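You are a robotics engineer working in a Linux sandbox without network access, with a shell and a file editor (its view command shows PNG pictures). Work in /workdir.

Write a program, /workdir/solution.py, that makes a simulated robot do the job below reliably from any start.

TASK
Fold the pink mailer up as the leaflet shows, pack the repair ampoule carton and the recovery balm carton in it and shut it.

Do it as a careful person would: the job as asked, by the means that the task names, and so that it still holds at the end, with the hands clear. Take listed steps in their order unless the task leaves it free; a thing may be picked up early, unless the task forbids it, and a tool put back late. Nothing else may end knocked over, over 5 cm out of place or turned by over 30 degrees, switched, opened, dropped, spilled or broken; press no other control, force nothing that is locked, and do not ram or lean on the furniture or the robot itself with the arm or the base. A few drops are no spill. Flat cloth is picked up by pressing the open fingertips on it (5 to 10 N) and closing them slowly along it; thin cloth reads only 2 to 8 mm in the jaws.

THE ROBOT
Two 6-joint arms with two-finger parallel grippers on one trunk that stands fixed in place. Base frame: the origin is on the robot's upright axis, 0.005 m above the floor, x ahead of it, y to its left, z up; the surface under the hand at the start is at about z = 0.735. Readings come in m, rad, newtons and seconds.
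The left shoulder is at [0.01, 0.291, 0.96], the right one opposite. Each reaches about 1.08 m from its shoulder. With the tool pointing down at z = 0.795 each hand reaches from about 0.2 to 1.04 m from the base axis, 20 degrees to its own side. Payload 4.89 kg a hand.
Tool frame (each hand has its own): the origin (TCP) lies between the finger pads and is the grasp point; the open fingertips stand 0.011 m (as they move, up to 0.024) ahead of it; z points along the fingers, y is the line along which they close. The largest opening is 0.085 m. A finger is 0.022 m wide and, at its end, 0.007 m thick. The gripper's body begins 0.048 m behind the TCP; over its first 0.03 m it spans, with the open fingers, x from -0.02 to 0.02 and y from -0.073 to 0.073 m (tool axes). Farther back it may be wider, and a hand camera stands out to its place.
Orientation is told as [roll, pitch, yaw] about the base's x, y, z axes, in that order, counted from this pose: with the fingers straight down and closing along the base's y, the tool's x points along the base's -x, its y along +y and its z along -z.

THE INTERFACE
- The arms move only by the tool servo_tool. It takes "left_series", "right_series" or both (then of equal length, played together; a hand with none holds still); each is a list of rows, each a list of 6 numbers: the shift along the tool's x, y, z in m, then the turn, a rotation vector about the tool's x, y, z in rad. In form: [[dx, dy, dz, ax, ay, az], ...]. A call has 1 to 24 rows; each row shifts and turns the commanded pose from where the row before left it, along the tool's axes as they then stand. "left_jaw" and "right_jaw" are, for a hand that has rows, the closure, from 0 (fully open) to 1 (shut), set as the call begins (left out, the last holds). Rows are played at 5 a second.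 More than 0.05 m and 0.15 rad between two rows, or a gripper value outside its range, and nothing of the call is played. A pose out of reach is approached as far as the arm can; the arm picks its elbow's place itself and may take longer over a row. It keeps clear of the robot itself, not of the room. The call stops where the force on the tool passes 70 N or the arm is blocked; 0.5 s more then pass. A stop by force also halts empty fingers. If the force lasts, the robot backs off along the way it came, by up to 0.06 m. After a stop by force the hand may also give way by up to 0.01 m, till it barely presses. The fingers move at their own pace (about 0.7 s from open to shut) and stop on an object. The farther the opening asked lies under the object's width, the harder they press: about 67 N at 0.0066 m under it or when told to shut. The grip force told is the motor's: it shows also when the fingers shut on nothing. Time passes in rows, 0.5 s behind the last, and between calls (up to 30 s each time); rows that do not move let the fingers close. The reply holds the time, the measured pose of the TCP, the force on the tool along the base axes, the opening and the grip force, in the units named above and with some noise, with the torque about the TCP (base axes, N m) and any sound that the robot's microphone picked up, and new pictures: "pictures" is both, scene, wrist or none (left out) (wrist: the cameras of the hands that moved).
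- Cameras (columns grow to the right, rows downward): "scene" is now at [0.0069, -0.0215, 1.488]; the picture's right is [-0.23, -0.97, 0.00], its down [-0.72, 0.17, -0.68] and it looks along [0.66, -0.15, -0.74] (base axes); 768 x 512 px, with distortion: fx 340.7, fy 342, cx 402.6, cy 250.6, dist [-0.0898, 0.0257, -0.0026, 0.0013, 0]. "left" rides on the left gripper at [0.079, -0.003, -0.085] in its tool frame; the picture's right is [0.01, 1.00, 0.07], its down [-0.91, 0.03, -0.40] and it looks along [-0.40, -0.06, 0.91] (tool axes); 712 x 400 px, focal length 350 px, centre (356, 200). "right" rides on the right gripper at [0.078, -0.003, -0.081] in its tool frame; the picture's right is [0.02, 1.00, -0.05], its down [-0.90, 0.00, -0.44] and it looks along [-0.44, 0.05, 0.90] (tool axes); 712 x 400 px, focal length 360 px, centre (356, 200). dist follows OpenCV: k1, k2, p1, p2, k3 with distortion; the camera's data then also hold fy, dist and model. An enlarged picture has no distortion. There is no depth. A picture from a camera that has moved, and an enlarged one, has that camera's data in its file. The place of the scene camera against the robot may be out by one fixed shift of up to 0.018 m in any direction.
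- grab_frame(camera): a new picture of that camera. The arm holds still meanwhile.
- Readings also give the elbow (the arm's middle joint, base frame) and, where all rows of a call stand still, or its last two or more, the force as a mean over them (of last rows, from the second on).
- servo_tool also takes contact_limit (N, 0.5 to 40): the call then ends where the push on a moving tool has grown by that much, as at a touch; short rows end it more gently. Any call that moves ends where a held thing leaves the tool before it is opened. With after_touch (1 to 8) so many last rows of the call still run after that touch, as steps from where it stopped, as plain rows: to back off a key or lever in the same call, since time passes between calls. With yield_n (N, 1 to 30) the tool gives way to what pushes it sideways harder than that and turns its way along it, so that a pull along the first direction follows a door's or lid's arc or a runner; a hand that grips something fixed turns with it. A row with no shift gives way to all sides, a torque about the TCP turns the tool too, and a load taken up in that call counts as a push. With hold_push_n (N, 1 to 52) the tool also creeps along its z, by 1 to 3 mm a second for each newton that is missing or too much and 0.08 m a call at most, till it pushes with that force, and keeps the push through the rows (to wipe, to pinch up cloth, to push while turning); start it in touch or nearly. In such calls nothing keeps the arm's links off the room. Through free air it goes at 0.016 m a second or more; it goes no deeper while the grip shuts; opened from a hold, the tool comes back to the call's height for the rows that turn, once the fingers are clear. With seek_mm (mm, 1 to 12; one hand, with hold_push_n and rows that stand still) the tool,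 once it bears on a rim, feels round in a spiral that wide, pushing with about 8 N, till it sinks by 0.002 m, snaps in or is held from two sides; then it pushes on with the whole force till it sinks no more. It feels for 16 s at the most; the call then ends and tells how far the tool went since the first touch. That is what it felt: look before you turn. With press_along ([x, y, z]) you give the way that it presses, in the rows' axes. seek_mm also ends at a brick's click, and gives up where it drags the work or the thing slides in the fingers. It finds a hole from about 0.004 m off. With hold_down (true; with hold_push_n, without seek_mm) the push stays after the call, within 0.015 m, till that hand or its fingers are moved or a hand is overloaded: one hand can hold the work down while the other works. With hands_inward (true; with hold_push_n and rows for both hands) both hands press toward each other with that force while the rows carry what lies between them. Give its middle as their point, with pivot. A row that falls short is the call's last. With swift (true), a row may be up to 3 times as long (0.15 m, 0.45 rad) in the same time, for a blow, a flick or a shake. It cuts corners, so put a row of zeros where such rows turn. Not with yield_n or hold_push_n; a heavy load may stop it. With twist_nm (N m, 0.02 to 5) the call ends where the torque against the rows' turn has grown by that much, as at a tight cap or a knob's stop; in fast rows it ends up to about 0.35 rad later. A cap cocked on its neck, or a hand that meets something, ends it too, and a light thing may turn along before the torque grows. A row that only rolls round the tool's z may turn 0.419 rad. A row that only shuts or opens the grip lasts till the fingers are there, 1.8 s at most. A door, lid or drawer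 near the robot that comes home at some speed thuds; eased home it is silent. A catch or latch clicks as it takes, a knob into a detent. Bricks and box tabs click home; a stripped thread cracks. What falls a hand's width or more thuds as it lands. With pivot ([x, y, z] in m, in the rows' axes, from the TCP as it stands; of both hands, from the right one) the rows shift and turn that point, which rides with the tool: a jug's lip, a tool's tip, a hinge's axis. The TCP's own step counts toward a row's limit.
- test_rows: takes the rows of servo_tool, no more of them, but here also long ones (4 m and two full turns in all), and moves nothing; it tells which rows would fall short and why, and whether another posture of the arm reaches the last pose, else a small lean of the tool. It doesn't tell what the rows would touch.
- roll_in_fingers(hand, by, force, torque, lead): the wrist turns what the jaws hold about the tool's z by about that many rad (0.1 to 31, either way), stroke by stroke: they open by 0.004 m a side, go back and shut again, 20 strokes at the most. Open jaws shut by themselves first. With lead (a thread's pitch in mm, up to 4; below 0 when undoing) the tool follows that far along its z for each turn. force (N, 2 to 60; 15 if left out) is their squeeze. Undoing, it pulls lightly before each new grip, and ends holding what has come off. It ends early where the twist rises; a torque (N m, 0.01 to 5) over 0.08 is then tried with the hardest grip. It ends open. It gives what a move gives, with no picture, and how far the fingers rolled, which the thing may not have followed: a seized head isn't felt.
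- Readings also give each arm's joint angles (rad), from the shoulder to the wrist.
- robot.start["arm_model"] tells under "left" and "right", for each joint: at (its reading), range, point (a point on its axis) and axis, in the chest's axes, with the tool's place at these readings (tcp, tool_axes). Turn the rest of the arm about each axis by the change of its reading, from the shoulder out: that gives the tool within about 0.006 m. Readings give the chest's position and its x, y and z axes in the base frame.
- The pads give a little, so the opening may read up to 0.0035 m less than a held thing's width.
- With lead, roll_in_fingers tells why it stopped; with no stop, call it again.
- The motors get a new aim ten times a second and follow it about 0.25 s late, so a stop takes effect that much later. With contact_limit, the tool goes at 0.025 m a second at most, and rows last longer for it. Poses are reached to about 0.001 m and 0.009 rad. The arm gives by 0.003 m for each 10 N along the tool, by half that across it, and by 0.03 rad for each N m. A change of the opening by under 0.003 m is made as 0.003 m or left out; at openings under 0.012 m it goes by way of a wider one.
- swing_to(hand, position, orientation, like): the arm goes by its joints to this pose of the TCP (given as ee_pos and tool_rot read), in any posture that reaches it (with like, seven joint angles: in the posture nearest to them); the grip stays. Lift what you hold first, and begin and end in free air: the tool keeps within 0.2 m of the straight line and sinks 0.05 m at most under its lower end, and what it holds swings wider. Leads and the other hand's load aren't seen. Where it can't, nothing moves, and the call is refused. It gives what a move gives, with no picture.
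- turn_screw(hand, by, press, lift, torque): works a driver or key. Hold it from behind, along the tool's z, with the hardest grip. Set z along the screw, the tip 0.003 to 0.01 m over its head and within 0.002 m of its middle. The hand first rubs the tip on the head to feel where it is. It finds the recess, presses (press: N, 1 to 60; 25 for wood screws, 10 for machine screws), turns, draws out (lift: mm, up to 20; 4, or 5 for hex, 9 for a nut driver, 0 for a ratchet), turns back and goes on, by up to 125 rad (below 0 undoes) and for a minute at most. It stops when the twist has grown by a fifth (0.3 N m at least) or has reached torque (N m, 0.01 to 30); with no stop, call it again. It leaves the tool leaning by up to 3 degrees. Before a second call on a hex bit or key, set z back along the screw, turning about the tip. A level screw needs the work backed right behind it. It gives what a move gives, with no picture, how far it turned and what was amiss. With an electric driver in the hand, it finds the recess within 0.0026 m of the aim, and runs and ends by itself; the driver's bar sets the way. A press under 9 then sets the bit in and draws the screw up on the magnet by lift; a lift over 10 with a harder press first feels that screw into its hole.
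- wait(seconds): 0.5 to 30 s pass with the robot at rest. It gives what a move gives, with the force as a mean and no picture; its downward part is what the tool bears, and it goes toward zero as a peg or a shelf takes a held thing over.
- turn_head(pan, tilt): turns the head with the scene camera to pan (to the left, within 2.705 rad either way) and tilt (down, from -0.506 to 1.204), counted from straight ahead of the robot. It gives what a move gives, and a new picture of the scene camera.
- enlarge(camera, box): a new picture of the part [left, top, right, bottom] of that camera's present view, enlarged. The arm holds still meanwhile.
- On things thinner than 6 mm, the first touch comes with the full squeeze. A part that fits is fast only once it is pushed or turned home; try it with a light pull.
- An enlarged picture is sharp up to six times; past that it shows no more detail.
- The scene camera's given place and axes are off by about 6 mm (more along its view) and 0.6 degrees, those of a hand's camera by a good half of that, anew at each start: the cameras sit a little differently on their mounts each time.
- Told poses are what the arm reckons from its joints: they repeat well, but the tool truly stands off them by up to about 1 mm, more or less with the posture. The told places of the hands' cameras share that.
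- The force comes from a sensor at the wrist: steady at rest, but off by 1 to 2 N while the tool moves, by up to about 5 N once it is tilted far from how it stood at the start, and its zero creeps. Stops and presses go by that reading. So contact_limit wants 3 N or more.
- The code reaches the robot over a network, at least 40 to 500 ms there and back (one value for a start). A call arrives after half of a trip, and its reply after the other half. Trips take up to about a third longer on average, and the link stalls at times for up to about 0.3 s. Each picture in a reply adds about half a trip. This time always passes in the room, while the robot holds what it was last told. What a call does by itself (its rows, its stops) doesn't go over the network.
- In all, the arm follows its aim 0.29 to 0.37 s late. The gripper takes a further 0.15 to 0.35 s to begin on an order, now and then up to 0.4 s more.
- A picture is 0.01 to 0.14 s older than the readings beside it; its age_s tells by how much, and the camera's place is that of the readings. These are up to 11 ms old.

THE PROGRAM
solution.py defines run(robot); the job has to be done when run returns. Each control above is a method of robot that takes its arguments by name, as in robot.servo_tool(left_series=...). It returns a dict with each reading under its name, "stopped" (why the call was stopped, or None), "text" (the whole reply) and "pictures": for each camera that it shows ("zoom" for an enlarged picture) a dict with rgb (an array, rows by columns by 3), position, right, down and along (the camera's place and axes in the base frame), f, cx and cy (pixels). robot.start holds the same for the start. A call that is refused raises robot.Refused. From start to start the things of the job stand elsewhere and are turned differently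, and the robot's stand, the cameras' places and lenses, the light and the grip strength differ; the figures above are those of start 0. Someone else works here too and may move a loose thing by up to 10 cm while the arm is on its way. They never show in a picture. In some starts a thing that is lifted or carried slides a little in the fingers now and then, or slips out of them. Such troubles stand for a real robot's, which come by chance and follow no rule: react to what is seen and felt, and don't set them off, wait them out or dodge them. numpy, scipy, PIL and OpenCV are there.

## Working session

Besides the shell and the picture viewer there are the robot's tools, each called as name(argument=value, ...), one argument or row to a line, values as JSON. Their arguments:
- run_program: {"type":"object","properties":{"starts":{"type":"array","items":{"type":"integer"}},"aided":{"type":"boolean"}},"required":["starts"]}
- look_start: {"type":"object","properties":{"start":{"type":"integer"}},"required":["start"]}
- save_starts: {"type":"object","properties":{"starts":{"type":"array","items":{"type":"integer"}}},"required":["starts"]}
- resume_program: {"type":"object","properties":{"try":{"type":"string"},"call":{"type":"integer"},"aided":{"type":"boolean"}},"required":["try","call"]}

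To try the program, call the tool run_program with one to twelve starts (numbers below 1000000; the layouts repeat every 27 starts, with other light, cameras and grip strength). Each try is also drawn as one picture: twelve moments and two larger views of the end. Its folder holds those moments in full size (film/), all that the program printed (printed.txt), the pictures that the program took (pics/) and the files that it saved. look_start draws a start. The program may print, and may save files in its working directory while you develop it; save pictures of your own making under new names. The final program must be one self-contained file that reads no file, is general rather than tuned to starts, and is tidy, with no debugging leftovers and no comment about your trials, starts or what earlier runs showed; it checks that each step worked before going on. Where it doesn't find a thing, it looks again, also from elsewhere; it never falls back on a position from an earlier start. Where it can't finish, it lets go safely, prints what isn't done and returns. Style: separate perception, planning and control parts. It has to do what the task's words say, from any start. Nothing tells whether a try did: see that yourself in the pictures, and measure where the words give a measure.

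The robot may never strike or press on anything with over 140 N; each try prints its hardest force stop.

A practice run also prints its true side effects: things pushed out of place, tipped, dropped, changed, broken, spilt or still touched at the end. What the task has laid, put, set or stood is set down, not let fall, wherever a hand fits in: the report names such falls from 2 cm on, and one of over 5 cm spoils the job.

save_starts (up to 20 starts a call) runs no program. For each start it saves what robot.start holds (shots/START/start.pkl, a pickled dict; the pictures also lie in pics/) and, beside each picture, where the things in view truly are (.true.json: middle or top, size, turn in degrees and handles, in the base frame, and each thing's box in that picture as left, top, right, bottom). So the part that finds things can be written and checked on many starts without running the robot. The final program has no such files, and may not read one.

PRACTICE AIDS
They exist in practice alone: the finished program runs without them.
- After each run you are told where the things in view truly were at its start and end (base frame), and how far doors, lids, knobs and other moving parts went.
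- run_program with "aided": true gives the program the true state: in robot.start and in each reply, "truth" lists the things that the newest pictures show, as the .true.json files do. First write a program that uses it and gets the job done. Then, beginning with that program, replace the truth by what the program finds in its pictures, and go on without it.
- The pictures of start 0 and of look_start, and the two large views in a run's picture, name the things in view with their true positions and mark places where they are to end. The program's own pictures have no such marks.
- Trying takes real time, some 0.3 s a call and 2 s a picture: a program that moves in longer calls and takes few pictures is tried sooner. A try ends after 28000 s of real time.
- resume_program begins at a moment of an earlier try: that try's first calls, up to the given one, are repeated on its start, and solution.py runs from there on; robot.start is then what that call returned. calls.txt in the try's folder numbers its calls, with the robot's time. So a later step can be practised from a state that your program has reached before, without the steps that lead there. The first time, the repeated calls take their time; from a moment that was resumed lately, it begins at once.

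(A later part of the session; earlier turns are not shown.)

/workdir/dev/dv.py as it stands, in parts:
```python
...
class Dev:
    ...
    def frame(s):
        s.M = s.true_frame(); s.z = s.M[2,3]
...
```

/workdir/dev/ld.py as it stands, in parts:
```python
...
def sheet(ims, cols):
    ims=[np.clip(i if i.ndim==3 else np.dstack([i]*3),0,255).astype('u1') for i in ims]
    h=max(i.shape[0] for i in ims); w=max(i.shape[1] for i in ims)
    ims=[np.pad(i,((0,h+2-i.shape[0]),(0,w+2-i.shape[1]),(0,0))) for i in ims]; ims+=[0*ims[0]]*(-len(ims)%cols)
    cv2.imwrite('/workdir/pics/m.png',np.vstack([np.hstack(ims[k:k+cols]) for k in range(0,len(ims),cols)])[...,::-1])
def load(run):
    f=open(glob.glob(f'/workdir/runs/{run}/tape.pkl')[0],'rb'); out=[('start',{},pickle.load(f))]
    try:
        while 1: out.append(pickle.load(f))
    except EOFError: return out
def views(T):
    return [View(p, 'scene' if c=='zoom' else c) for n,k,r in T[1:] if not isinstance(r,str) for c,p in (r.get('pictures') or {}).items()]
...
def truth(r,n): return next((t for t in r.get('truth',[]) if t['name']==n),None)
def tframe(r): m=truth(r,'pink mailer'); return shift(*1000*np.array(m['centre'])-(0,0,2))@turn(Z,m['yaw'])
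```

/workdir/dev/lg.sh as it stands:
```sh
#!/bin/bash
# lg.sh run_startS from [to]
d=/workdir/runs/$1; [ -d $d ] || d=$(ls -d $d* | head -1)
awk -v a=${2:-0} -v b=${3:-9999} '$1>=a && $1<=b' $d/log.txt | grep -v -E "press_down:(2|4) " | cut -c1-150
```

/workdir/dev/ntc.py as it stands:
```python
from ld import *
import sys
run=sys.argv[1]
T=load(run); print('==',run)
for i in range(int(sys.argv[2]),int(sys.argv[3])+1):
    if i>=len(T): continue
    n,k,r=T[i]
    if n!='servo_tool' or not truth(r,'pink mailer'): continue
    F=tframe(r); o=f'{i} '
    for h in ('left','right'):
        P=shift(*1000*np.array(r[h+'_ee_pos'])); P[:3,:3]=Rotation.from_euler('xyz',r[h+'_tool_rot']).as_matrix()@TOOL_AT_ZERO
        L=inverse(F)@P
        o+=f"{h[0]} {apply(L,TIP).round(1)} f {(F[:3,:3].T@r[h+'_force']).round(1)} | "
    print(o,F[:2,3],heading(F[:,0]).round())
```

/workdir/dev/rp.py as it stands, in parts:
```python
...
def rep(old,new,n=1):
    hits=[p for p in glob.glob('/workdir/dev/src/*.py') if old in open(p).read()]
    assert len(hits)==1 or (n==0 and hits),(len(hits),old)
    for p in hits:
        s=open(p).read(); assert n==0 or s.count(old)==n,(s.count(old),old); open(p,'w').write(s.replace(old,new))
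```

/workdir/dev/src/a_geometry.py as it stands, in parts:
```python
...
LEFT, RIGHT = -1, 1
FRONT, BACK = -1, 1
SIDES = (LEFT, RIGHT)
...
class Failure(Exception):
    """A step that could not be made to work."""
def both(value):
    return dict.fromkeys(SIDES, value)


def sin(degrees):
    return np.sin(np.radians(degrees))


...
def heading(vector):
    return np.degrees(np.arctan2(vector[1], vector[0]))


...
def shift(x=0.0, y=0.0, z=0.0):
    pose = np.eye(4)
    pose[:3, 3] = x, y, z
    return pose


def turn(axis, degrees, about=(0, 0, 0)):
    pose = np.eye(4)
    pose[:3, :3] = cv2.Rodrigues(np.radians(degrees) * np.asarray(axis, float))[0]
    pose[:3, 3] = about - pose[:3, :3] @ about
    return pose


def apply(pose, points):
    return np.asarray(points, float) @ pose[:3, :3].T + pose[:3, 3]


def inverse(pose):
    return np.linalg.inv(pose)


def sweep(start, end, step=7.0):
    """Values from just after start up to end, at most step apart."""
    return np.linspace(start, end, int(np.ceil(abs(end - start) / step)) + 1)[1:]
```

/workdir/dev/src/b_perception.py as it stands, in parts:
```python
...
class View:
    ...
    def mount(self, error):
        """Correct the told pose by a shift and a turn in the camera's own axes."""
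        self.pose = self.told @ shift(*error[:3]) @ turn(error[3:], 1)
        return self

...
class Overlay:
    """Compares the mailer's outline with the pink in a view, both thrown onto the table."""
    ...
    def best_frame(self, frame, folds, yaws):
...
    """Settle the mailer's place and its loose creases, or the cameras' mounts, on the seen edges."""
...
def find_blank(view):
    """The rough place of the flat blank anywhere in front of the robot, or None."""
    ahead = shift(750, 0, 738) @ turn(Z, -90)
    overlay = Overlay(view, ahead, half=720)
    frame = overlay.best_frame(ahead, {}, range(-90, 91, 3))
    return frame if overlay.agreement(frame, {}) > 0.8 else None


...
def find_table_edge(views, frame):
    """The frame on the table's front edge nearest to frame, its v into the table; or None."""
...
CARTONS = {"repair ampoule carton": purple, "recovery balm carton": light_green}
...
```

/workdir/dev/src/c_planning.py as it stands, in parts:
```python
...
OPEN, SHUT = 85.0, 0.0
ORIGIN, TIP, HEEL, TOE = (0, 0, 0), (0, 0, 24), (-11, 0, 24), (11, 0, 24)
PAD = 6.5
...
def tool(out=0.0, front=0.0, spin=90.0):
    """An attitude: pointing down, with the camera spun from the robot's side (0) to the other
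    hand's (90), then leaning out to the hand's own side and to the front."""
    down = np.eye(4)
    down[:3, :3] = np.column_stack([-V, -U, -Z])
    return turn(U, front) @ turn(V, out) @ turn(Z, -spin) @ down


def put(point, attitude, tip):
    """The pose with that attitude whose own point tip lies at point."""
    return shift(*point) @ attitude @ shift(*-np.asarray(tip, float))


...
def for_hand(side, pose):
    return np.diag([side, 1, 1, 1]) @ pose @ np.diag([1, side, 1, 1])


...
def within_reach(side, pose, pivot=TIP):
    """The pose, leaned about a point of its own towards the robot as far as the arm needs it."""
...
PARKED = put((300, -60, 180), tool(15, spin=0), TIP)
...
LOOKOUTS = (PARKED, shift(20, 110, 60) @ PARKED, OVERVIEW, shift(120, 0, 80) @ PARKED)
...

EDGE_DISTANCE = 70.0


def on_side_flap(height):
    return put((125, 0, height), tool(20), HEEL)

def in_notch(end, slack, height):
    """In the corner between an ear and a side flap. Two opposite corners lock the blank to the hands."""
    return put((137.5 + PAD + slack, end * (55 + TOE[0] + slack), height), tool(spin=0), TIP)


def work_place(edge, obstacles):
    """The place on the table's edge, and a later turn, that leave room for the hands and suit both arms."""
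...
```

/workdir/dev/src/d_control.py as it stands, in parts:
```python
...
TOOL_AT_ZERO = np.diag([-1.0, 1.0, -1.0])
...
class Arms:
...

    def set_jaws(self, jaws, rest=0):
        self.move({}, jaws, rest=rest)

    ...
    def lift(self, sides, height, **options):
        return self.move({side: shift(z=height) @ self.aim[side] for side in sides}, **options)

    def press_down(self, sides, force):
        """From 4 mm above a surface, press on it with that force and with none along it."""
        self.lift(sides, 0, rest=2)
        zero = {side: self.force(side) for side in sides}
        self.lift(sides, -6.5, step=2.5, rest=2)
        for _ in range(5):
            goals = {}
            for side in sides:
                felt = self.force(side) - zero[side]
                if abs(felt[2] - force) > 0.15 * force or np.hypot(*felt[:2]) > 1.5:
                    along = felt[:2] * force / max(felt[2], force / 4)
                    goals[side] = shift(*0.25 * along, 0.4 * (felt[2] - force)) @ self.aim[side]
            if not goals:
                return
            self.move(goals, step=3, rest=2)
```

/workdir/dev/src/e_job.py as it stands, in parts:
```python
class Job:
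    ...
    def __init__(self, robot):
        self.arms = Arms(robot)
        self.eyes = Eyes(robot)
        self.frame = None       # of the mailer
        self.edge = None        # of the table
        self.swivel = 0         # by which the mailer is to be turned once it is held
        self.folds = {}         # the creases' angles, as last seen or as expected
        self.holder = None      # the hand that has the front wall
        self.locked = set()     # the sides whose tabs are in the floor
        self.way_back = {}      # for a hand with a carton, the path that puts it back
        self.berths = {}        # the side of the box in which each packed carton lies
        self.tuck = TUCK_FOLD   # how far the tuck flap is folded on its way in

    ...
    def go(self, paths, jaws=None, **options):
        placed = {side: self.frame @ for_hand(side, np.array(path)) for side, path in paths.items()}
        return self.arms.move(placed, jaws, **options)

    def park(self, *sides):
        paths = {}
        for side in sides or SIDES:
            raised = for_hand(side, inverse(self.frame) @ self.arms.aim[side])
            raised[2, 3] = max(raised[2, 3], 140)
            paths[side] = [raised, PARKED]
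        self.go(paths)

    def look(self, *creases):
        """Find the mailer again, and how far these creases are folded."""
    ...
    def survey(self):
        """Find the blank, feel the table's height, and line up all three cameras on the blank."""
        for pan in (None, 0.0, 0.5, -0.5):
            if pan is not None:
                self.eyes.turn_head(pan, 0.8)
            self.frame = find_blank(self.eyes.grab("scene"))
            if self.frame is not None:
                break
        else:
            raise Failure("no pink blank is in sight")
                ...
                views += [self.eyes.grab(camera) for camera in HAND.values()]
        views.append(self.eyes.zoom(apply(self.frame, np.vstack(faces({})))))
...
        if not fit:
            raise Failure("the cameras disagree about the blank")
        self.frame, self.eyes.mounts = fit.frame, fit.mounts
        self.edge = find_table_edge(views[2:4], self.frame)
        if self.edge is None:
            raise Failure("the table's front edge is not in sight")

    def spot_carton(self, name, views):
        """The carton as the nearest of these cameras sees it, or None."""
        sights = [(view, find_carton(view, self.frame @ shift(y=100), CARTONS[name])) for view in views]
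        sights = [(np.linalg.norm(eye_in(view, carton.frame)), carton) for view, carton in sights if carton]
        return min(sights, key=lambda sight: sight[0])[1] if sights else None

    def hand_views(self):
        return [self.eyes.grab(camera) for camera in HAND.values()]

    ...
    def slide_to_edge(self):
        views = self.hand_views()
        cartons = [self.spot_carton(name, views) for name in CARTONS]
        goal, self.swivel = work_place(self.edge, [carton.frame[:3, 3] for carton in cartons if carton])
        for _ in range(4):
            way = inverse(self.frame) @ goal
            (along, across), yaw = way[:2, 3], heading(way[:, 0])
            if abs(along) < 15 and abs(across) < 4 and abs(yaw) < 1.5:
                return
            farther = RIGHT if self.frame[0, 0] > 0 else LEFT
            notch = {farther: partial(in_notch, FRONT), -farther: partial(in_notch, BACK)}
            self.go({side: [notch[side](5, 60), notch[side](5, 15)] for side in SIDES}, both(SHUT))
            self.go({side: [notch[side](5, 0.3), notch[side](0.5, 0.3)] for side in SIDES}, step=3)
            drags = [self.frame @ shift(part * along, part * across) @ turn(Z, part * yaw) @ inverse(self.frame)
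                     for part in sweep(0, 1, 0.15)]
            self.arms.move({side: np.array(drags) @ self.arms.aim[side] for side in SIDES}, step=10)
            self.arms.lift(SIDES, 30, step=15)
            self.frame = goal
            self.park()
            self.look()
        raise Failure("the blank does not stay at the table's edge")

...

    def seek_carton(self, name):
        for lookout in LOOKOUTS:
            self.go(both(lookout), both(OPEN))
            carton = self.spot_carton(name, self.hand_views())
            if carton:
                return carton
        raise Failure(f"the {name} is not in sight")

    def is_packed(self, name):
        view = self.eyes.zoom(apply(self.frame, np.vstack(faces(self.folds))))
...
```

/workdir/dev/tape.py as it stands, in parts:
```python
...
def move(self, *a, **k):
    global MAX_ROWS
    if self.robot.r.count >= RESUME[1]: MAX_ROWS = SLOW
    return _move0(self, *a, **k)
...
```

View /workdir/pics/m.png

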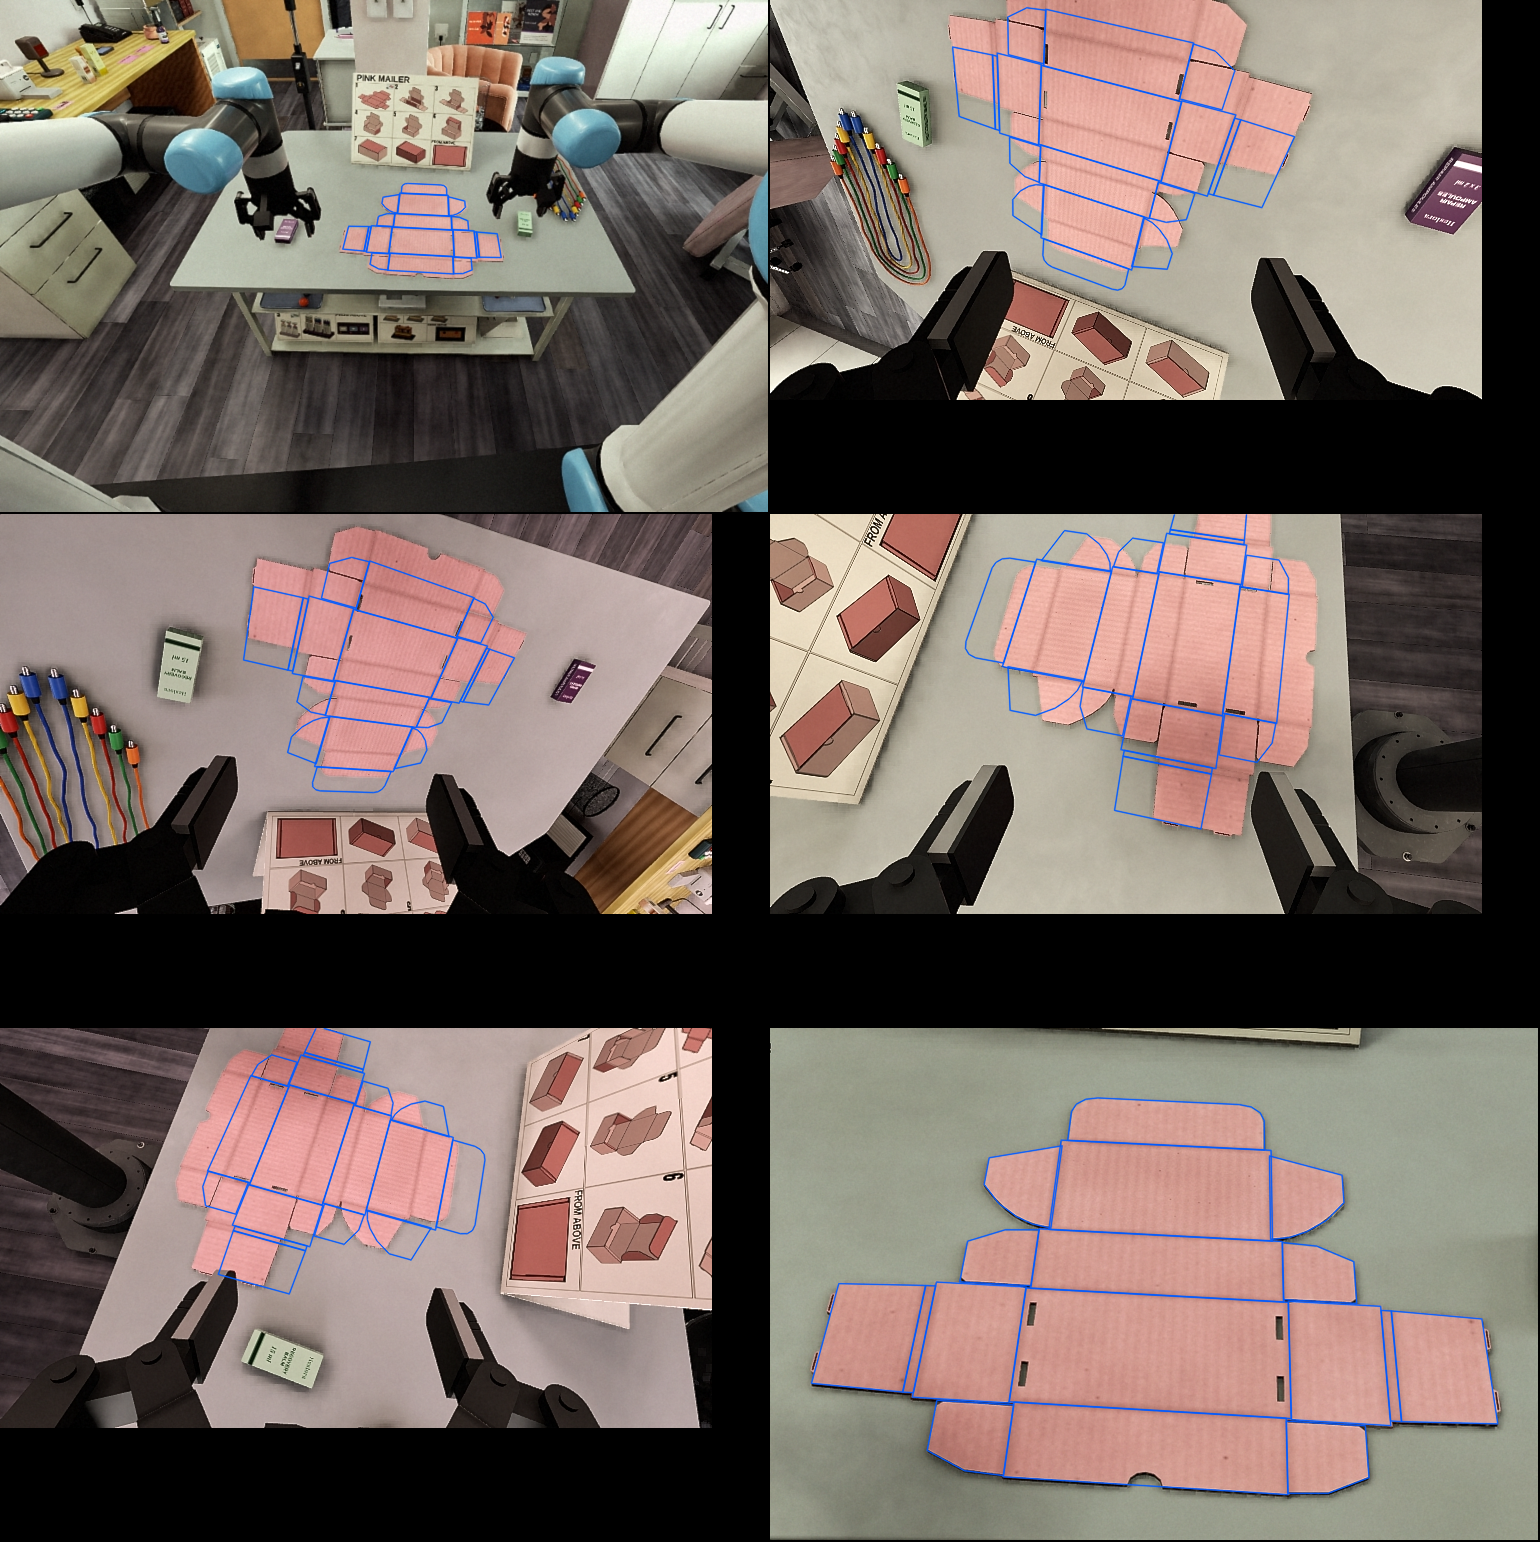

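```bash
cd /workdir/dev; cat rp.py; cat > /tmp/p.py <<'E'
import sys; sys.path.insert(0,'/workdir/dev')
from rp import rep
rep('''def fit_outline(views, frame, folds, loose=(), calibrate=False):
    """Settle the mailer's place and its loose creases, or the cameras' mounts, on the seen edges."""
    cameras = sorted({view.camera for view in views}) if calibrate else []
''','''def fit_outline(views, frame, folds, loose=(), rough_mounts=None):
    """Settle the mailer's place and its loose creases, or the cameras' mounts, on the seen edges."""
    cameras = rough_mounts or {}
''')
rep("        for view in views if calibrate else ():\n","        for view in views if cameras else ():\n")
rep('''    guess = np.zeros(len(spread))
    for reach in (24, 16, 10, 6, 4) if calibrate else (12, 7, 4):
''','''    guess = np.concatenate([np.zeros(3 + len(loose)), *cameras.values()]) / spread
    for reach in (24, 16, 10, 6, 4) if cameras else (12, 7, 4):
''')
rep('''def find_mailer(view, frame, folds, creases):
''','''def line_up_cameras(views, frame):
    """The fit of the flat blank and of the cameras' mounts, starting from the first view; or None."""
    places = [Overlay(view.mount(np.zeros(6)), frame).best_frame(frame, {}, range(-30, 31, 2)) for view in views]
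    mounts = {view.camera: np.r_[(places[0] - place)[:3, 3] @ view.told[:3, :3], 0, 0, 0]
              for view, place in zip(views, places)}
    fit = fit_outline(views, places[0], {}, rough_mounts=mounts)
    agreement = min(Overlay(view, fit.frame).agreement(fit.frame, {}) for view in views)
    return fit if fit.misfit < 0.8 and agreement > 0.9 else None


def find_mailer(view, frame, folds, creases):
''')
rep('''        fit = fit_outline(views, self.frame, {}, calibrate=True)
        if fit.misfit > 0.8:
''','''        fit = line_up_cameras(views, self.frame)
        if not fit:
''')
E
python3 /tmp/p.py
cat > sv.py <<'E'
from ld import *
import sys, time
for run in sys.argv[1:]:
    T=load(run); vs=views(T[:16]); F=tframe(T[12][2]) if truth(T[12][2],'pink mailer') else tframe(T[0][2])
    F0=find_blank(vs[0]); D0=inverse(F)@F0; F0[2,3]=F[2,3]; t=time.time()
    fit=line_up_cameras(vs[1:6],F0)
    if not fit: print(run,'NONE'); continue
    D=inverse(F)@fit.frame
    print(run,D0[:2,3].round(),'fit',D[:2,3].round(1),round(heading(D[:,0]),1),round(fit.misfit,2),np.array([Overlay(v,fit.frame).agreement(fit.frame,{}) for v in vs[1:6]]),fit.mounts['scene'].round(1),round(time.time()-t,1))
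E
python3 sv.py $(cd ../runs; ls -d 064_* 060_*)
```

```text
import glob
def rep(old,new,n=1):
    hits=[p for p in glob.glob('/workdir/dev/src/*.py') if old in open(p).read()]
    assert len(hits)==1 or (n==0 and hits),(len(hits),old)
    for p in hits:
        s=open(p).read(); assert n==0 or s.count(old)==n,(s.count(old),old); open(p,'w').write(s.replace(old,new))
060_start10 [-10.   6.] fit [-0.7  0.1] 0.1 0.33 [0.98 0.98 0.97 0.96 0.97] [ 7.4  6.5  3.5  0.   0.2 -0.3] 1.8
060_start4 [2. 7.] fit [-0.6  0.5] -0.4 0.32 [0.99 0.96 0.96 0.98 0.97] [-4.5  9.5  1.7  0.1  0.2 -0.1] 2.1
060_start5 [-2. 21.] fit [1.  0.2] -0.2 0.31 [0.98 0.98 0.98 0.97 0.97] [ 12.9  12.4 -13.3   0.2  -0.1  -0.5] 1.9
060_start6 [14. -0.] fit [-1.1 -0.8] -0.2 0.29 [0.98 0.98 0.97 0.99 0.98] [-11.4  13.5   0.4   0.2  -0.2  -0. ] 1.9
060_start7 [-21.   8.] fit [0.3 0.4] -0.3 0.34 [0.98 0.99 0.98 0.97 0.97] [ 9.8  2.   0.1 -0.7  0.2  0.2] 2.0
060_start8 [14.  4.] fit [ 0.5 -1.1] -0.3 0.31 [0.98 0.98 0.98 0.97 0.97] [-3.2  7.7  9.1  0.2 -0.7  0. ] 1.8
060_start9 [-25.  -5.] fit [0.6 0.3] 0.1 0.32 [0.97 0.98 0.98 0.96 0.97] [12.3  1.4  3.2  0.3  0.8 -0.4] 1.8
064_start10 [-10.   6.] fit [-0.6  0.1] 0.0 0.33 [0.98 0.97 0.97 0.97 0.97] [ 6.7  6.6  3.6  0.   0.3 -0.3] 1.9
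064_start27 [-20.  -2.] fit [1.4 0.6] -0.3 0.32 [0.98 0.98 0.98 0.97 0.97] [13.7 -5.  22.  -0.2  0.4 -0.7] 1.9
064_start28 [4. 2.] fit [ 0.1 -0.4] 0.9 0.31 [0.97 0.97 0.95 0.97 0.97] [-4.2 -1.   3.3 -0.1  0.  -0. ] 1.7
064_start29 [20. 47.] fit [-0.5 -0.4] 0.0 0.34 [0.98 0.98 0.97 0.97 0.97] [-8.3 14.1  1.8 -0.6 -0.6 -0.3] 1.8
064_start30 [12.  8.] fit [-0.5 -0.4] 0.1 0.37 [0.97 0.96 0.96 0.98 0.97] [-7.1  4.1  7.1 -0.1 -0.   0.1] 1.9
064_start31 [-9. -4.] fit [-1.  1.] -0.5 0.39 [0.98 0.97 0.97 0.99 0.98] [-1.9  0.2 11.9  0.3  0.2  0.3] 2.1
064_start32 [-16.  32.] fit [0.8 0.8] -0.3 0.31 [0.98 0.98 0.97 0.98 0.97] [12.7 11.3  9.3 -0.1  0.6  0.2] 1.8
064_start38 [2. 6.] fit [-0.8 -0.8] -0.1 0.28 [0.97 0.97 0.96 0.9  0.97] [-2.5  4.9  5.9  0.3  0.   0.8] 1.8
```

```bash
cd /workdir/dev; cat > /tmp/a.py <<'E'
import sys; sys.path.insert(0,'/workdir/dev')
from ld import *
T=load('064_start38'); last=None
for i,(n,k,r) in enumerate(T):
    if isinstance(r,str): continue
    c=truth(r,'recovery balm carton'); m=truth(r,'pink mailer')
    if c and m:
        cur=(c['centre'],c['yaw'],m['centre'],m['yaw'])
        if cur!=last and i<32: print(i,n,cur, apply(inverse(tframe(r)),1000*np.array(c['centre'])).round())
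        last=cur
vs=views(T[:22]); F=tframe(T[0][2])
sheet([vs[4].rgb,vs[-1].rgb],2)
E
python3 /tmp/a.py
```

```text
0 start ([0.777, -0.161, 0.758], -92.0, [0.668, 0.162, 0.75], -51.0) [ 320. -119.   10.]
17 servo_tool ([0.777, -0.161, 0.758], -92.0, [0.667, 0.162, 0.75], -51.0) [ 320. -118.   10.]
18 servo_tool ([0.777, -0.161, 0.758], -92.0, [0.667, 0.095, 0.75], -60.0) [277. -33.  10.]
23 servo_tool ([0.777, -0.161, 0.758], -92.0, [0.666, 0.095, 0.75], -60.0) [277. -32.  10.]
24 servo_tool ([0.777, -0.161, 0.758], -92.0, [0.665, 0.095, 0.75], -61.0) [278. -26.  10.]
30 servo_tool ([0.777, -0.161, 0.758], -92.0, [0.664, 0.095, 0.75], -61.0) [279. -25.  10.]
```

View /workdir/pics/m.png

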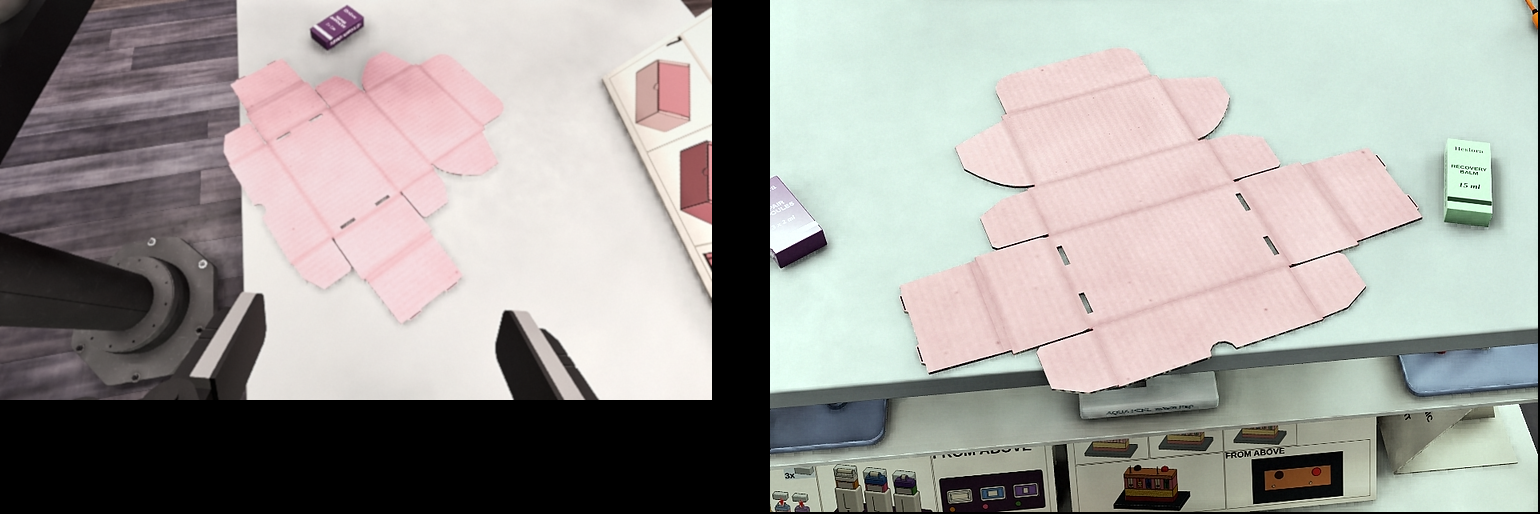

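```bash
cd /workdir/dev; cat > /tmp/a.py <<'E'
import sys; sys.path.insert(0,'/workdir/dev')
from ld import *
T=load('064_start38'); last=None
for i,(n,k,r) in enumerate(T):
    if isinstance(r,str): continue
    c=truth(r,'recovery balm carton'); m=truth(r,'pink mailer')
    if c and m:
        cur=(c['centre'],c['yaw'])
        if cur!=last: print(i,n,cur,m['centre'],m['yaw'], apply(inverse(tframe(r)),1000*np.array(c['centre'])).round(), r['right_ee_pos'])
        last=cur
# planned slide for each layout seen so far
import glob
for run in ['064_start27','064_start28','064_start29','064_start30','064_start31','064_start32','060_start6','060_start7','060_start8','060_start9','064_start10','064_start38']:
    T=load(run); vs=views(T[:16]); F=tframe(T[0][2]); fit=line_up_cameras(vs[1:6],F); edge=find_table_edge(vs[3:5],F)
    cs={}
    for n,k,r in T[:16]:
        for nm in CARTONS:
            if truth(r,nm): cs[nm]=1000*np.array(truth(r,nm)['centre'])
    goal,sw=work_place(edge,list(cs.values())); way=inverse(F)@goal; yaw=heading(way[:,0])
    leans=[]
    for s in SIDES:
        P=F@for_hand(s,in_notch(BACK,5,0)); Q=within_reach(s,P); leans.append(round(np.degrees(np.arccos(min(1,P[:3,2]@Q[:3,2])))))
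    print(run,way[:2,3].round(),round(yaw),'dv',[round(way[1,3]+s*144*sin(yaw)) for s in SIDES],'lean',leans,'cartons',[apply(inverse(goal),c)[:2].round() for c in cs.values()],sw)
E
sed -i 's/    agreement = min(Overlay(view, fit.frame).agreement(fit.frame, {}) for view in views)/    agreement = np.mean([Overlay(view, fit.frame).agreement(fit.frame, {}) for view in views])/; s/agreement > 0.9 else None/agreement > 0.88 else None/' src/b_perception.py; python3 /tmp/a.py; ./lg.sh 064_start38 30 90 | grep -E "TROUB|:15|LOOK"
```

```text
0 start ([0.777, -0.161, 0.758], -92.0) [0.668, 0.162, 0.75] -51.0 [ 320. -119.   10.] [0.5564, -0.0692, 1.025]
47 servo_tool ([0.794, -0.217, 0.758], -64.0) [0.678, -0.003, 0.75] -64.0 [243.  10.  10.] [0.611, -0.1519, 0.775]
52 servo_tool ([0.794, -0.218, 0.758], -64.0) [0.677, -0.003, 0.75] -64.0 [245.  11.  10.] [0.6778, -0.1609, 0.7746]
93 servo_tool ([0.794, -0.219, 0.758], -64.0) [0.675, -0.006, 0.75] -63.0 [244.   9.  10.] [0.6775, -0.1632, 0.7748]
064_start27 [ 17. -55.] -3 dv [-46, -64] lean [0, 0] cartons [array([-299.,   98.]), array([376.,  97.])] 6
064_start28 [ 26. -69.] -4 dv [-60, -77] lean [0, 3] cartons [array([-363.,  151.]), array([289., 126.])] -3
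064_start29 [-84. -93.] 3 dv [-102, -85] lean [0, 0] cartons [array([-296.,  126.]), array([395., 170.])] 0
064_start30 [ 25. -86.] -35 dv [-3, -169] lean [0, 25] cartons [array([-374.,  144.]), array([259., 166.])] 3
064_start31 [  -1. -101.] -30 dv [-29, -173] lean [0, 0] cartons [array([-353.,   97.]), array([346., 103.])] 0
064_start32 [-34. -49.] -25 dv [13, -111] lean [0, 0] cartons [array([-300.,   76.]), array([333.,  76.])] 12
060_start6 [-83. -60.] -25 dv [1, -120] lean [0, 0] cartons [array([-307.,   79.]), array([311., 142.])] 9
060_start7 [-18. -57.] 25 dv [-118, 4] lean [0, 0] cartons [array([-293.,  132.]), array([318.,  80.])] -3
060_start8 [  8. -67.] 7 dv [-84, -49] lean [0, 0] cartons [array([-285.,  133.]), array([426., 130.])] 0
060_start9 [-37. -94.] 15 dv [-131, -56] lean [8, 0] cartons [array([-260.,  174.]), array([422.,  95.])] -3
064_start10 [-25. -51.] -16 dv [-13, -90] lean [0, 0] cartons [array([-322.,  130.]), array([370., 160.])] 0
064_start38 [ 19. -75.] -26 dv [-12, -138] lean [0, 1] cartons [array([-318.,  106.]), array([289.,  93.])] -12
30 lide_to_edge:15 l0,0,3 w0 r0,0,0 w0  @0,0,0 y-0.4 
33 LOOK   @0,1,0 y0.2
36 lide_to_edge:15 l-1,0,1 w0 r0,0,0 w0  @0,1,0 y0.4 
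39 LOOK   @0,1,0 y0.2
39 TROUBLE the blank does not stay at the table's edge
42 LOOK front:0 back:-0  @0,1,0 y0.2
47 lide_to_edge:15 l-2,1,-1 w0 r-1,0,3 w0  @92,-33,0 y-3.0 
50 LOOK   @1,1,0 y0.1
53 lide_to_edge:15 l-1,0,0 w0 r0,0,2 w0  @1,1,0 y0.4 
56 LOOK   @1,1,0 y0.2
59 lide_to_edge:15 l-1,0,0 w0 r0,1,2 w0  @1,1,0 y0.3 
62 LOOK   @0,1,0 y0.2
65 lide_to_edge:15 l-1,0,0 w0 r1,0,2 w0  @1,1,0 y0.5 
68 LOOK   @0,1,0 y0.2
68 TROUBLE the blank does not stay at the table's edge
71 LOOK front:0 back:-0  @0,1,0 y0.2
76 lide_to_edge:15 l-1,-1,0 w0 r1,1,2 w0  @1,1,0 y0.3 
79 LOOK   @0,1,0 y0.2
82 lide_to_edge:15 l-1,0,3 w0 r0,0,2 w0  @1,1,0 y0.5 
85 LOOK   @1,2,0 y0.2
88 lide_to_edge:15 l0,-1,0 w0 r0,1,2 w0  @1,1,0 y0.4 
```

```bash
cd /workdir/dev; python3 ntc.py 064_start38 44 66
```

```text
== 064_start38
45 l [-147.3   68.7   15.6] f [-0.3  0.1 -0.3] | r [147.6 -73.5  16.7] f [ 0.2 -0.3  0. ] |  [664.  95.] -61.0
46 l [-143.6   66.5    1.4] f [-0.8  0.1  0.4] | r [142.7 -66.9   2.3] f [-0.3 -0.4  0.6] |  [663.  94.] -61.0
47 l [-145.1   68.4    1.5] f [-1.8  0.7 -0.7] | r [ 104.4 -125.5    3. ] f [-1.   0.4  2.6] |  [678.  -3.] -64.0
48 l [-144.8   68.1   31.1] f [ 0.1  0.4 -0.9] | r [ 104.7 -125.    32.5] f [-0.  -0.3 -0.3] |  [678.  -3.] -64.0
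49 l [-325.8  -19.7  180.2] f [ 0.6  0.6 -1.3] | r [ 257.3 -153.5  182. ] f [-0.4 -0.  -1.3] |  [678.  -3.] -64.0
51 l [-147.3   70.2   15.8] f [-0.2  0.5 -0.2] | r [146.3 -73.6  16.8] f [ 0.2 -0.3 -0.6] |  [678.  -3.] -64.0
52 l [-143.2   66.9    1.5] f [-0.3  0.8 -0.6] | r [142.3 -68.5   2.6] f [ 0.  -0.4 -0.1] |  [677.  -3.] -64.0
53 l [-144.7   69.3    1.4] f [-0.8 -0.2  0.3] | r [ 104.6 -124.6    3.1] f [-0.2  0.3  2.4] |  [677.  -3.] -64.0
54 l [-144.8   69.2   31.4] f [-0.3  0.1 -1.1] | r [ 105.  -123.9   32.4] f [ 0.  -0.1 -0.6] |  [677.  -3.] -64.0
55 l [-324.6  -19.2  181. ] f [ 0.8  0.6 -0.8] | r [ 257.5 -152.6  182.5] f [-0.  -0.5 -0.9] |  [677.  -3.] -64.0
57 l [-146.8   69.1   16.7] f [ 0.1  0.2 -0.4] | r [147.4 -73.2  17.1] f [-0.4 -0.7 -0.4] |  [677.  -3.] -64.0
58 l [-143.2   65.7    1.6] f [-0.6  1.   0.1] | r [142.7 -69.    2.4] f [0.4 0.  0.6] |  [677.  -3.] -64.0
59 l [-145.    69.8    1.6] f [-0.7 -0.1  0. ] | r [ 104.8 -123.5    3.1] f [0.2 0.6 2.4] |  [677.  -4.] -64.0
60 l [-145.3   69.5   32. ] f [-0.3  0.7 -1.2] | r [ 104.1 -123.6   32.2] f [-0.1 -0.   0. ] |  [677.  -4.] -64.0
61 l [-325.8  -19.1  180.4] f [-0.   0.4 -0.9] | r [ 256.8 -152.   182.5] f [ 0.   0.  -1.2] |  [677.  -4.] -64.0
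63 l [-148.    70.    16.5] f [-0.9  0.3 -0.3] | r [146.4 -72.2  17.4] f [ 0.3 -0.3  0. ] |  [677.  -4.] -64.0
64 l [-143.1   66.     2.1] f [-0.3  0.9 -0.7] | r [142.6 -67.4   2.6] f [ 0.1 -0.6  0.2] |  [676.  -4.] -64.0
65 l [-144.8   70.4    2.2] f [-0.7 -0.1  0.4] | r [ 104.2 -122.3    3.1] f [0.7 0.1 2.2] |  [676.  -4.] -64.0
66 l [-144.7   70.6   31.4] f [-0.1 -0.  -0.6] | r [ 104.3 -122.3   32.2] f [ 0.2 -0.2 -0.6] |  [676.  -4.] -64.0
```

```bash
cd /workdir/dev; cat > dr.py <<'E'
from ld import *
import sys
def pose(r,h):
    P=shift(*1000*np.array(r[h+'_ee_pos'])); P[:3,:3]=Rotation.from_euler('xyz',r[h+'_tool_rot']).as_matrix()@TOOL_AT_ZERO; return P
for run in sys.argv[1:]:
    T=load(run); aim={h:pose(T[0][2],h) for h in ('left','right')}; print('==',run)
    log={int(l.split()[0]):l.split()[1] for l in open(f'/workdir/runs/{run}/log.txt') if 'LOOK' not in l and 'TROUB' not in l}
    out={h:[] for h in aim}
    for i,(n,k,r) in enumerate(T):
        if n!='servo_tool' or isinstance(r,str): continue
        for h in aim:
            if r['stopped'] or h+' hand out of reach' in r['text']: aim[h]=pose(r,h); out[h].append('|'); continue
            for row in k.get(h+'_series',[]):
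                M=shift(*1000*np.array(row[:3])); M[:3,:3]=Rotation.from_rotvec(row[3:]).as_matrix(); aim[h]=aim[h]@M
            if h+'_series' in k and log.get(i,'').startswith('park'):
                P=pose(r,h); e=P[:3,3]-aim[h][:3,3]; a=Rotation.from_matrix(P[:3,:3]@aim[h][:3,:3].T).magnitude()
                out[h].append(f"{i}:{np.hypot(*e[:2]):.1f},{e[2]:.1f},{np.degrees(a):.1f}")
    for h in out: print(h,' '.join(out[h]))
E
python3 dr.py 064_start38 064_start27 064_start31
```

```text
== 064_start38
left | | 20:0.9,-0.1,0.2 26:0.8,-0.3,0.4 32:1.4,0.3,0.4 38:0.8,-0.2,0.3 41:0.9,0.3,0.2 49:0.9,0.2,0.2 55:1.5,0.9,0.4 61:1.6,0.3,0.4 67:1.9,1.5,0.2 70:0.5,1.1,0.0 78:1.8,1.2,0.3 84:1.8,1.5,0.4 90:1.2,1.8,0.1 96:1.9,2.5,0.2
right | | 20:1.1,0.9,0.1 26:1.2,1.4,0.1 32:1.1,2.1,0.1 38:1.2,1.8,0.2 41:1.2,1.5,0.3 49:1.4,2.0,0.2 55:1.6,2.5,0.2 61:1.5,2.5,0.1 67:2.9,1.6,0.2 70:1.6,1.3,0.2 78:1.9,2.2,0.2 84:1.4,2.5,0.2 90:1.8,2.9,0.2 96:2.0,3.1,0.2
== 064_start27
left | | 20:1.1,0.1,0.2 37:0.9,0.3,0.3 50:1.0,-0.1,0.4 73:1.3,-0.3,0.5 82:0.8,-0.6,0.4 91:2.2,-0.5,0.4 110:2.2,-0.4,0.2 | 137:1.3,-2.1,0.5 | 168:0.4,-0.0,0.2 169:0.5,-0.0,0.2 | | 191:2.2,-1.4,0.5 197:1.2,-1.0,0.5 | 212:0.4,-0.0,0.4 222:0.3,0.3,0.2 239:1.2,0.3,0.4 262:1.0,-0.2,0.1 | 279:0.8,0.1,0.2
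right | | 20:0.9,-0.3,0.0 37:1.1,-0.7,0.3 50:0.4,-0.2,0.3 67:1.8,0.3,0.3 97:1.6,0.3,0.5 105:1.9,0.4,0.3 | 137:0.6,-0.7,0.1 | 169:1.0,-1.3,0.2 174:1.0,-1.5,0.1 | | 191:0.3,-0.0,0.1 | 212:1.4,1.1,0.4 222:1.7,1.4,0.4 245:1.6,1.2,0.2 258:2.1,1.5,0.3 266:2.2,1.3,0.6 | 279:1.5,-1.8,0.3 283:1.2,-1.4,0.3
== 064_start31
left | | 20:0.5,0.0,0.1 38:0.6,0.7,0.2 51:0.4,0.1,0.2 79:1.3,0.7,0.4 88:2.1,0.2,0.3 97:1.8,0.5,0.3 116:2.7,-0.5,0.4 | 140:1.0,0.1,0.2 | | 170:0.7,-0.2,0.2 171:0.6,-0.3,0.2 | 190:1.0,-1.1,0.4 196:0.7,-0.9,0.2 | 210:0.2,-0.1,0.2 220:0.5,0.1,0.1 237:0.9,0.8,0.2 260:1.3,0.8,0.4 264:0.9,0.7,0.4 | 277:1.6,-1.1,0.3
right | | 20:1.3,0.4,0.2 38:0.7,-0.1,0.4 51:1.8,-1.2,0.2 64:2.4,-0.3,0.1 73:2.5,0.0,0.1 103:2.0,-0.8,0.2 111:2.1,-0.3,0.3 | 140:0.6,-1.4,0.1 | | 171:1.0,-1.4,0.3 176:0.8,-1.2,0.3 | 190:0.7,0.1,0.3 | 210:0.7,0.1,0.2 220:1.6,-0.7,0.2 243:0.3,-0.1,0.1 256:0.5,0.0,0.2 | 277:0.4,0.3,0.0 281:0.6,0.2,0.2
```

```bash
cd /workdir/dev; cat > dr2.py <<'E'
from ld import *
import sys
def pose(r,h):
    P=shift(*1000*np.array(r[h+'_ee_pos'])); P[:3,:3]=Rotation.from_euler('xyz',r[h+'_tool_rot']).as_matrix()@TOOL_AT_ZERO; return P
run,h,a,b=sys.argv[1],sys.argv[2],int(sys.argv[3]),int(sys.argv[4])
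T=load(run); aim=pose(T[0][2],h)
log={int(l.split()[0]):l.split()[1] for l in open(f'/workdir/runs/{run}/log.txt') if 'LOOK' not in l and 'TROUB' not in l}
for i,(n,k,r) in enumerate(T):
    if n!='servo_tool' or isinstance(r,str): continue
    if r['stopped'] or h+' hand out of reach' in r['text']: aim=pose(r,h); continue
    for row in k.get(h+'_series',[]):
        M=shift(*1000*np.array(row[:3])); M[:3,:3]=Rotation.from_rotvec(row[3:]).as_matrix(); aim=aim@M
    if h+'_series' in k and a<=i<=b:
        P=pose(r,h); print(i,log[i],(P[:3,3]-aim[:3,3]).round(1),Rotation.from_matrix(P[:3,:3]@aim[:3,:3].T).as_rotvec(degrees=True).round(1),round(np.linalg.norm(r[h+'_force'])))
E
python3 dr2.py 064_start31 right 50 66; python3 dr2.py 064_start38 right 14 40
```

```text
51 park:6 [ 1.4  1.1 -1.2] [ 0.2  0.  -0.1] 1
53 hold:8 [ 1.2  1.5 -0. ] [0.3 0.1 0.2] 4
54 hold:9 [ 1.8  1.  -0.2] [0.2 0.1 0.2] 4
55 pinch:1 [ 1.8  1.1 -0.2] [0.1 0.  0.1] 4
56 hold:13 [ 1.9  0.9 -0.4] [ 0.2 -0.4  0.1] 2
57 e_front_wall:20 [1.8 1.3 0. ] [ 0.2 -0.2 -0.2] 4
58 carry:2 [2.2 1.2 0.1] [ 0.2 -0.1 -0.1] 2
63 let_go:3 [ 2.6  1.1 -0.4] [ 0.1 -0.1 -0.2] 3
64 park:6 [ 2.   1.3 -0.3] [ 0.  -0.1 -0.1] 1
65 fold_ears:3 [3.  1.4 0. ] [ 0.1 -0.1 -0.2] 2
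66 fold_ears:4 [ 2.2  0.6 -0.3] [ 0.3  0.2 -0.1] 2
16 lide_to_edge:11 [-0.2  0.5  0.3] [-0.1  0.1 -0. ] 0
17 lide_to_edge:12 [-0.2  0.5  0.2] [-0.1  0.2 -0. ] 0
18 lide_to_edge:15 [-0.8  0.6  0.4] [-0.1 -0.   0. ] 0
19 lide_to_edge:16 [-0.1  0.5  0.4] [-0.1 -0.   0. ] 1
20 park:6 [0.2 1.1 0.9] [-0.   0.1  0. ] 1
22 lide_to_edge:11 [0.1 0.3 1. ] [-0.  -0.2  0.1] 1
23 lide_to_edge:12 [-0.8  0.8  1.4] [-0.1 -0.1  0.1] 1
24 lide_to_edge:15 [ 0.1 -0.1  1.7] [ 0.  -0.2 -0.1] 0
25 lide_to_edge:16 [-0.7  0.6  0.5] [ 0.  -0.1  0. ] 0
26 park:6 [-0.   1.2  1.4] [-0.   0.1  0. ] 2
28 lide_to_edge:11 [-0.5  0.8  1.7] [-0.1  0.2 -0.1] 1
29 lide_to_edge:12 [-0.5  0.1  1.3] [-0.1  0.2 -0.1] 0
30 lide_to_edge:15 [-0.8  0.5  1.7] [ 0.1  0.  -0.2] 0
31 lide_to_edge:16 [-1.   0.4  1.1] [ 0.1  0.  -0.1] 0
32 park:6 [-0.4  1.   2.1] [-0.   0.1  0. ] 1
34 lide_to_edge:11 [-0.3  0.7  1.4] [-0.2  0.   0.1] 1
35 lide_to_edge:12 [-1.3  1.2  2. ] [-0.3 -0.   0. ] 2
36 lide_to_edge:15 [-0.4  0.7  1.5] [-0.1  0.1  0.3] 0
37 lide_to_edge:16 [-1.1  0.4  1.2] [-0.1  0.2  0.3] 1
38 park:6 [-0.8  0.9  1.8] [0.2 0.  0. ] 1
40 withdraw:9 [-0.7  0.9  1.9] [0. 0. 0.] 2
```

```bash
cd /workdir/dev; cat > /tmp/p.py <<'E'
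import sys; sys.path.insert(0,'/workdir/dev')
from rp import rep
rep('''        views = self.hand_views()
        cartons = [self.spot_carton(name, views) for name in CARTONS]
        goal, self.swivel = work_place(self.edge, [carton.frame[:3, 3] for carton in cartons if carton])
        for _ in range(4):
            way = inverse(self.frame) @ goal
''','''        for _ in range(4):
            way = inverse(self.frame) @ self.place
''')
rep('''            farther = RIGHT if self.frame[0, 0] > 0 else LEFT
            notch = {farther: partial(in_notch, FRONT), -farther: partial(in_notch, BACK)}
            self.go({side: [notch[side](5, 60), notch[side](5, 15)] for side in SIDES}, both(SHUT))
            self.go({side: [notch[side](5, 0.3), notch[side](0.5, 0.3)] for side in SIDES}, step=3)
            drags = [self.frame @ shift(part * along, part * across) @ turn(Z, part * yaw) @ inverse(self.frame)
                     for part in sweep(0, 1, 0.15)]
            self.arms.move({side: np.array(drags) @ self.arms.aim[side] for side in SIDES}, step=10)
            self.arms.lift(SIDES, 30, step=15)
            self.frame = goal
''','''            ends = {side: pushing_end(side, way) for side in SIDES}
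            self.go({side: [by_notch(end, 60), by_notch(end, 20)] for side, end in ends.items()}, both(SHUT))
            self.go({side: by_notch(end, 4) for side, end in ends.items()}, step=4)
            self.arms.press_down(SIDES, 5)
            places = np.array([self.frame @ shift(part * along, part * across) @ turn(Z, part * yaw)
                               for part in np.linspace(0, 1, 8)])
            self.arms.move({side: places @ into_notch(side, end) @ inverse(self.frame) @ self.arms.aim[side]
                            for side, end in ends.items()}, step=8)
            self.arms.lift(SIDES, 30, step=15)
            self.frame = self.place
''')
rep('''def in_notch(end, slack, height):
    """In the corner between an ear and a side flap. Two opposite corners lock the blank to the hands."""
    return put((137.5 + PAD + slack, end * (55 + TOE[0] + slack), height), tool(spin=0), TIP)
''','''def pushing_end(side, way):
    """The edge by which a side flap has to be pushed for the blank to go that way."""
    return BACK if apply(way, side * NOTCH[0] * U)[1] < 0 else FRONT


def by_notch(end, height):
    return put((NOTCH[0] + NOTCH_SLACK, end * (NOTCH[1] + NOTCH_SLACK), height), tool(spin=0), TIP)


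def into_notch(side, end):
    return shift(-side * (NOTCH_SLACK - 1), -end * NOTCH_SLACK)
''')
rep('''EDGE_DISTANCE = 70.0
''','''EDGE_DISTANCE = 70.0
NOTCH = (137.5 + PAD, 55 + TOE[0])      # of fingertips in the corner between an ear and a side flap
NOTCH_SLACK = 5.0
''')
rep('''            raise Failure("the table's front edge is not in sight")
''','''            raise Failure("the table's front edge is not in sight")

        views = self.hand_views()
        cartons = [self.spot_carton(name, views) or self.seek_carton(name) for name in CARTONS]
        self.place, self.swivel = work_place(self.edge, [carton.frame[:3, 3] for carton in cartons])
''')
rep('''        """Find the blank, feel the table's height, and line up all three cameras on the blank."""''',
    '''        """Find the blank, feel the table's height, line up the cameras on the blank and choose where to work."""''')
rep('''        self.swivel = 0         # by''','''        self.place = None       # where the blank is to be folded
        self.swivel = 0         # by''')
seek='''    def seek_carton(self, name):
        for lookout in LOOKOUTS:
            self.go(both(lookout), both(OPEN))
            carton = self.spot_carton(name, self.hand_views())
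            if carton:
                return carton
        raise Failure(f"the {name} is not in sight")

'''
rep(seek,'')
rep('''    def hand_views(self):
''',seek+'''    def hand_views(self):
''')
rep('''            paths[side] = [raised, PARKED]
        self.go(paths)
''','''            paths[side] = [raised, PARKED]
        self.go(paths)
        self.arms.shed_drift(paths)
''')
rep('''    def set_jaws(self, jaws, rest=0):''','''    def shed_drift(self, sides):
        """Rows are relative, so their small errors add up; hands in free air tell where the aim really is."""
        for side in sides:
            self.aim[side] = shift(*(self.pose(side) - self.aim[side])[:3, 3]) @ self.aim[side]

    def set_jaws(self, jaws, rest=0):''')
rep("abs(felt[2] - force) > 0.15 * force or","abs(felt[2] - force) > max(0.15 * force, 2) or")
E
python3 /tmp/p.py; ./lg.sh 064_start29 30 90 | grep -E "TROUB|LOOK"
```

```text
33 LOOK   @-3,-42,1 y1.3
39 LOOK   @-1,-42,1 y1.3
39 TROUBLE the blank does not stay at the table's edge
42 LOOK front:-1 back:-0  @-1,-43,1 y1.3
50 LOOK   @-2,-43,1 y1.3
69 LOOK back:65  @-2,-41,1 y0.9
69 TROUBLE the mailer is not to be seen as expected
72 LOOK front:64 back:67 lwing:-5  @11,66,1 y31.0
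75 TROUBLE the fingers missed the front wall
```

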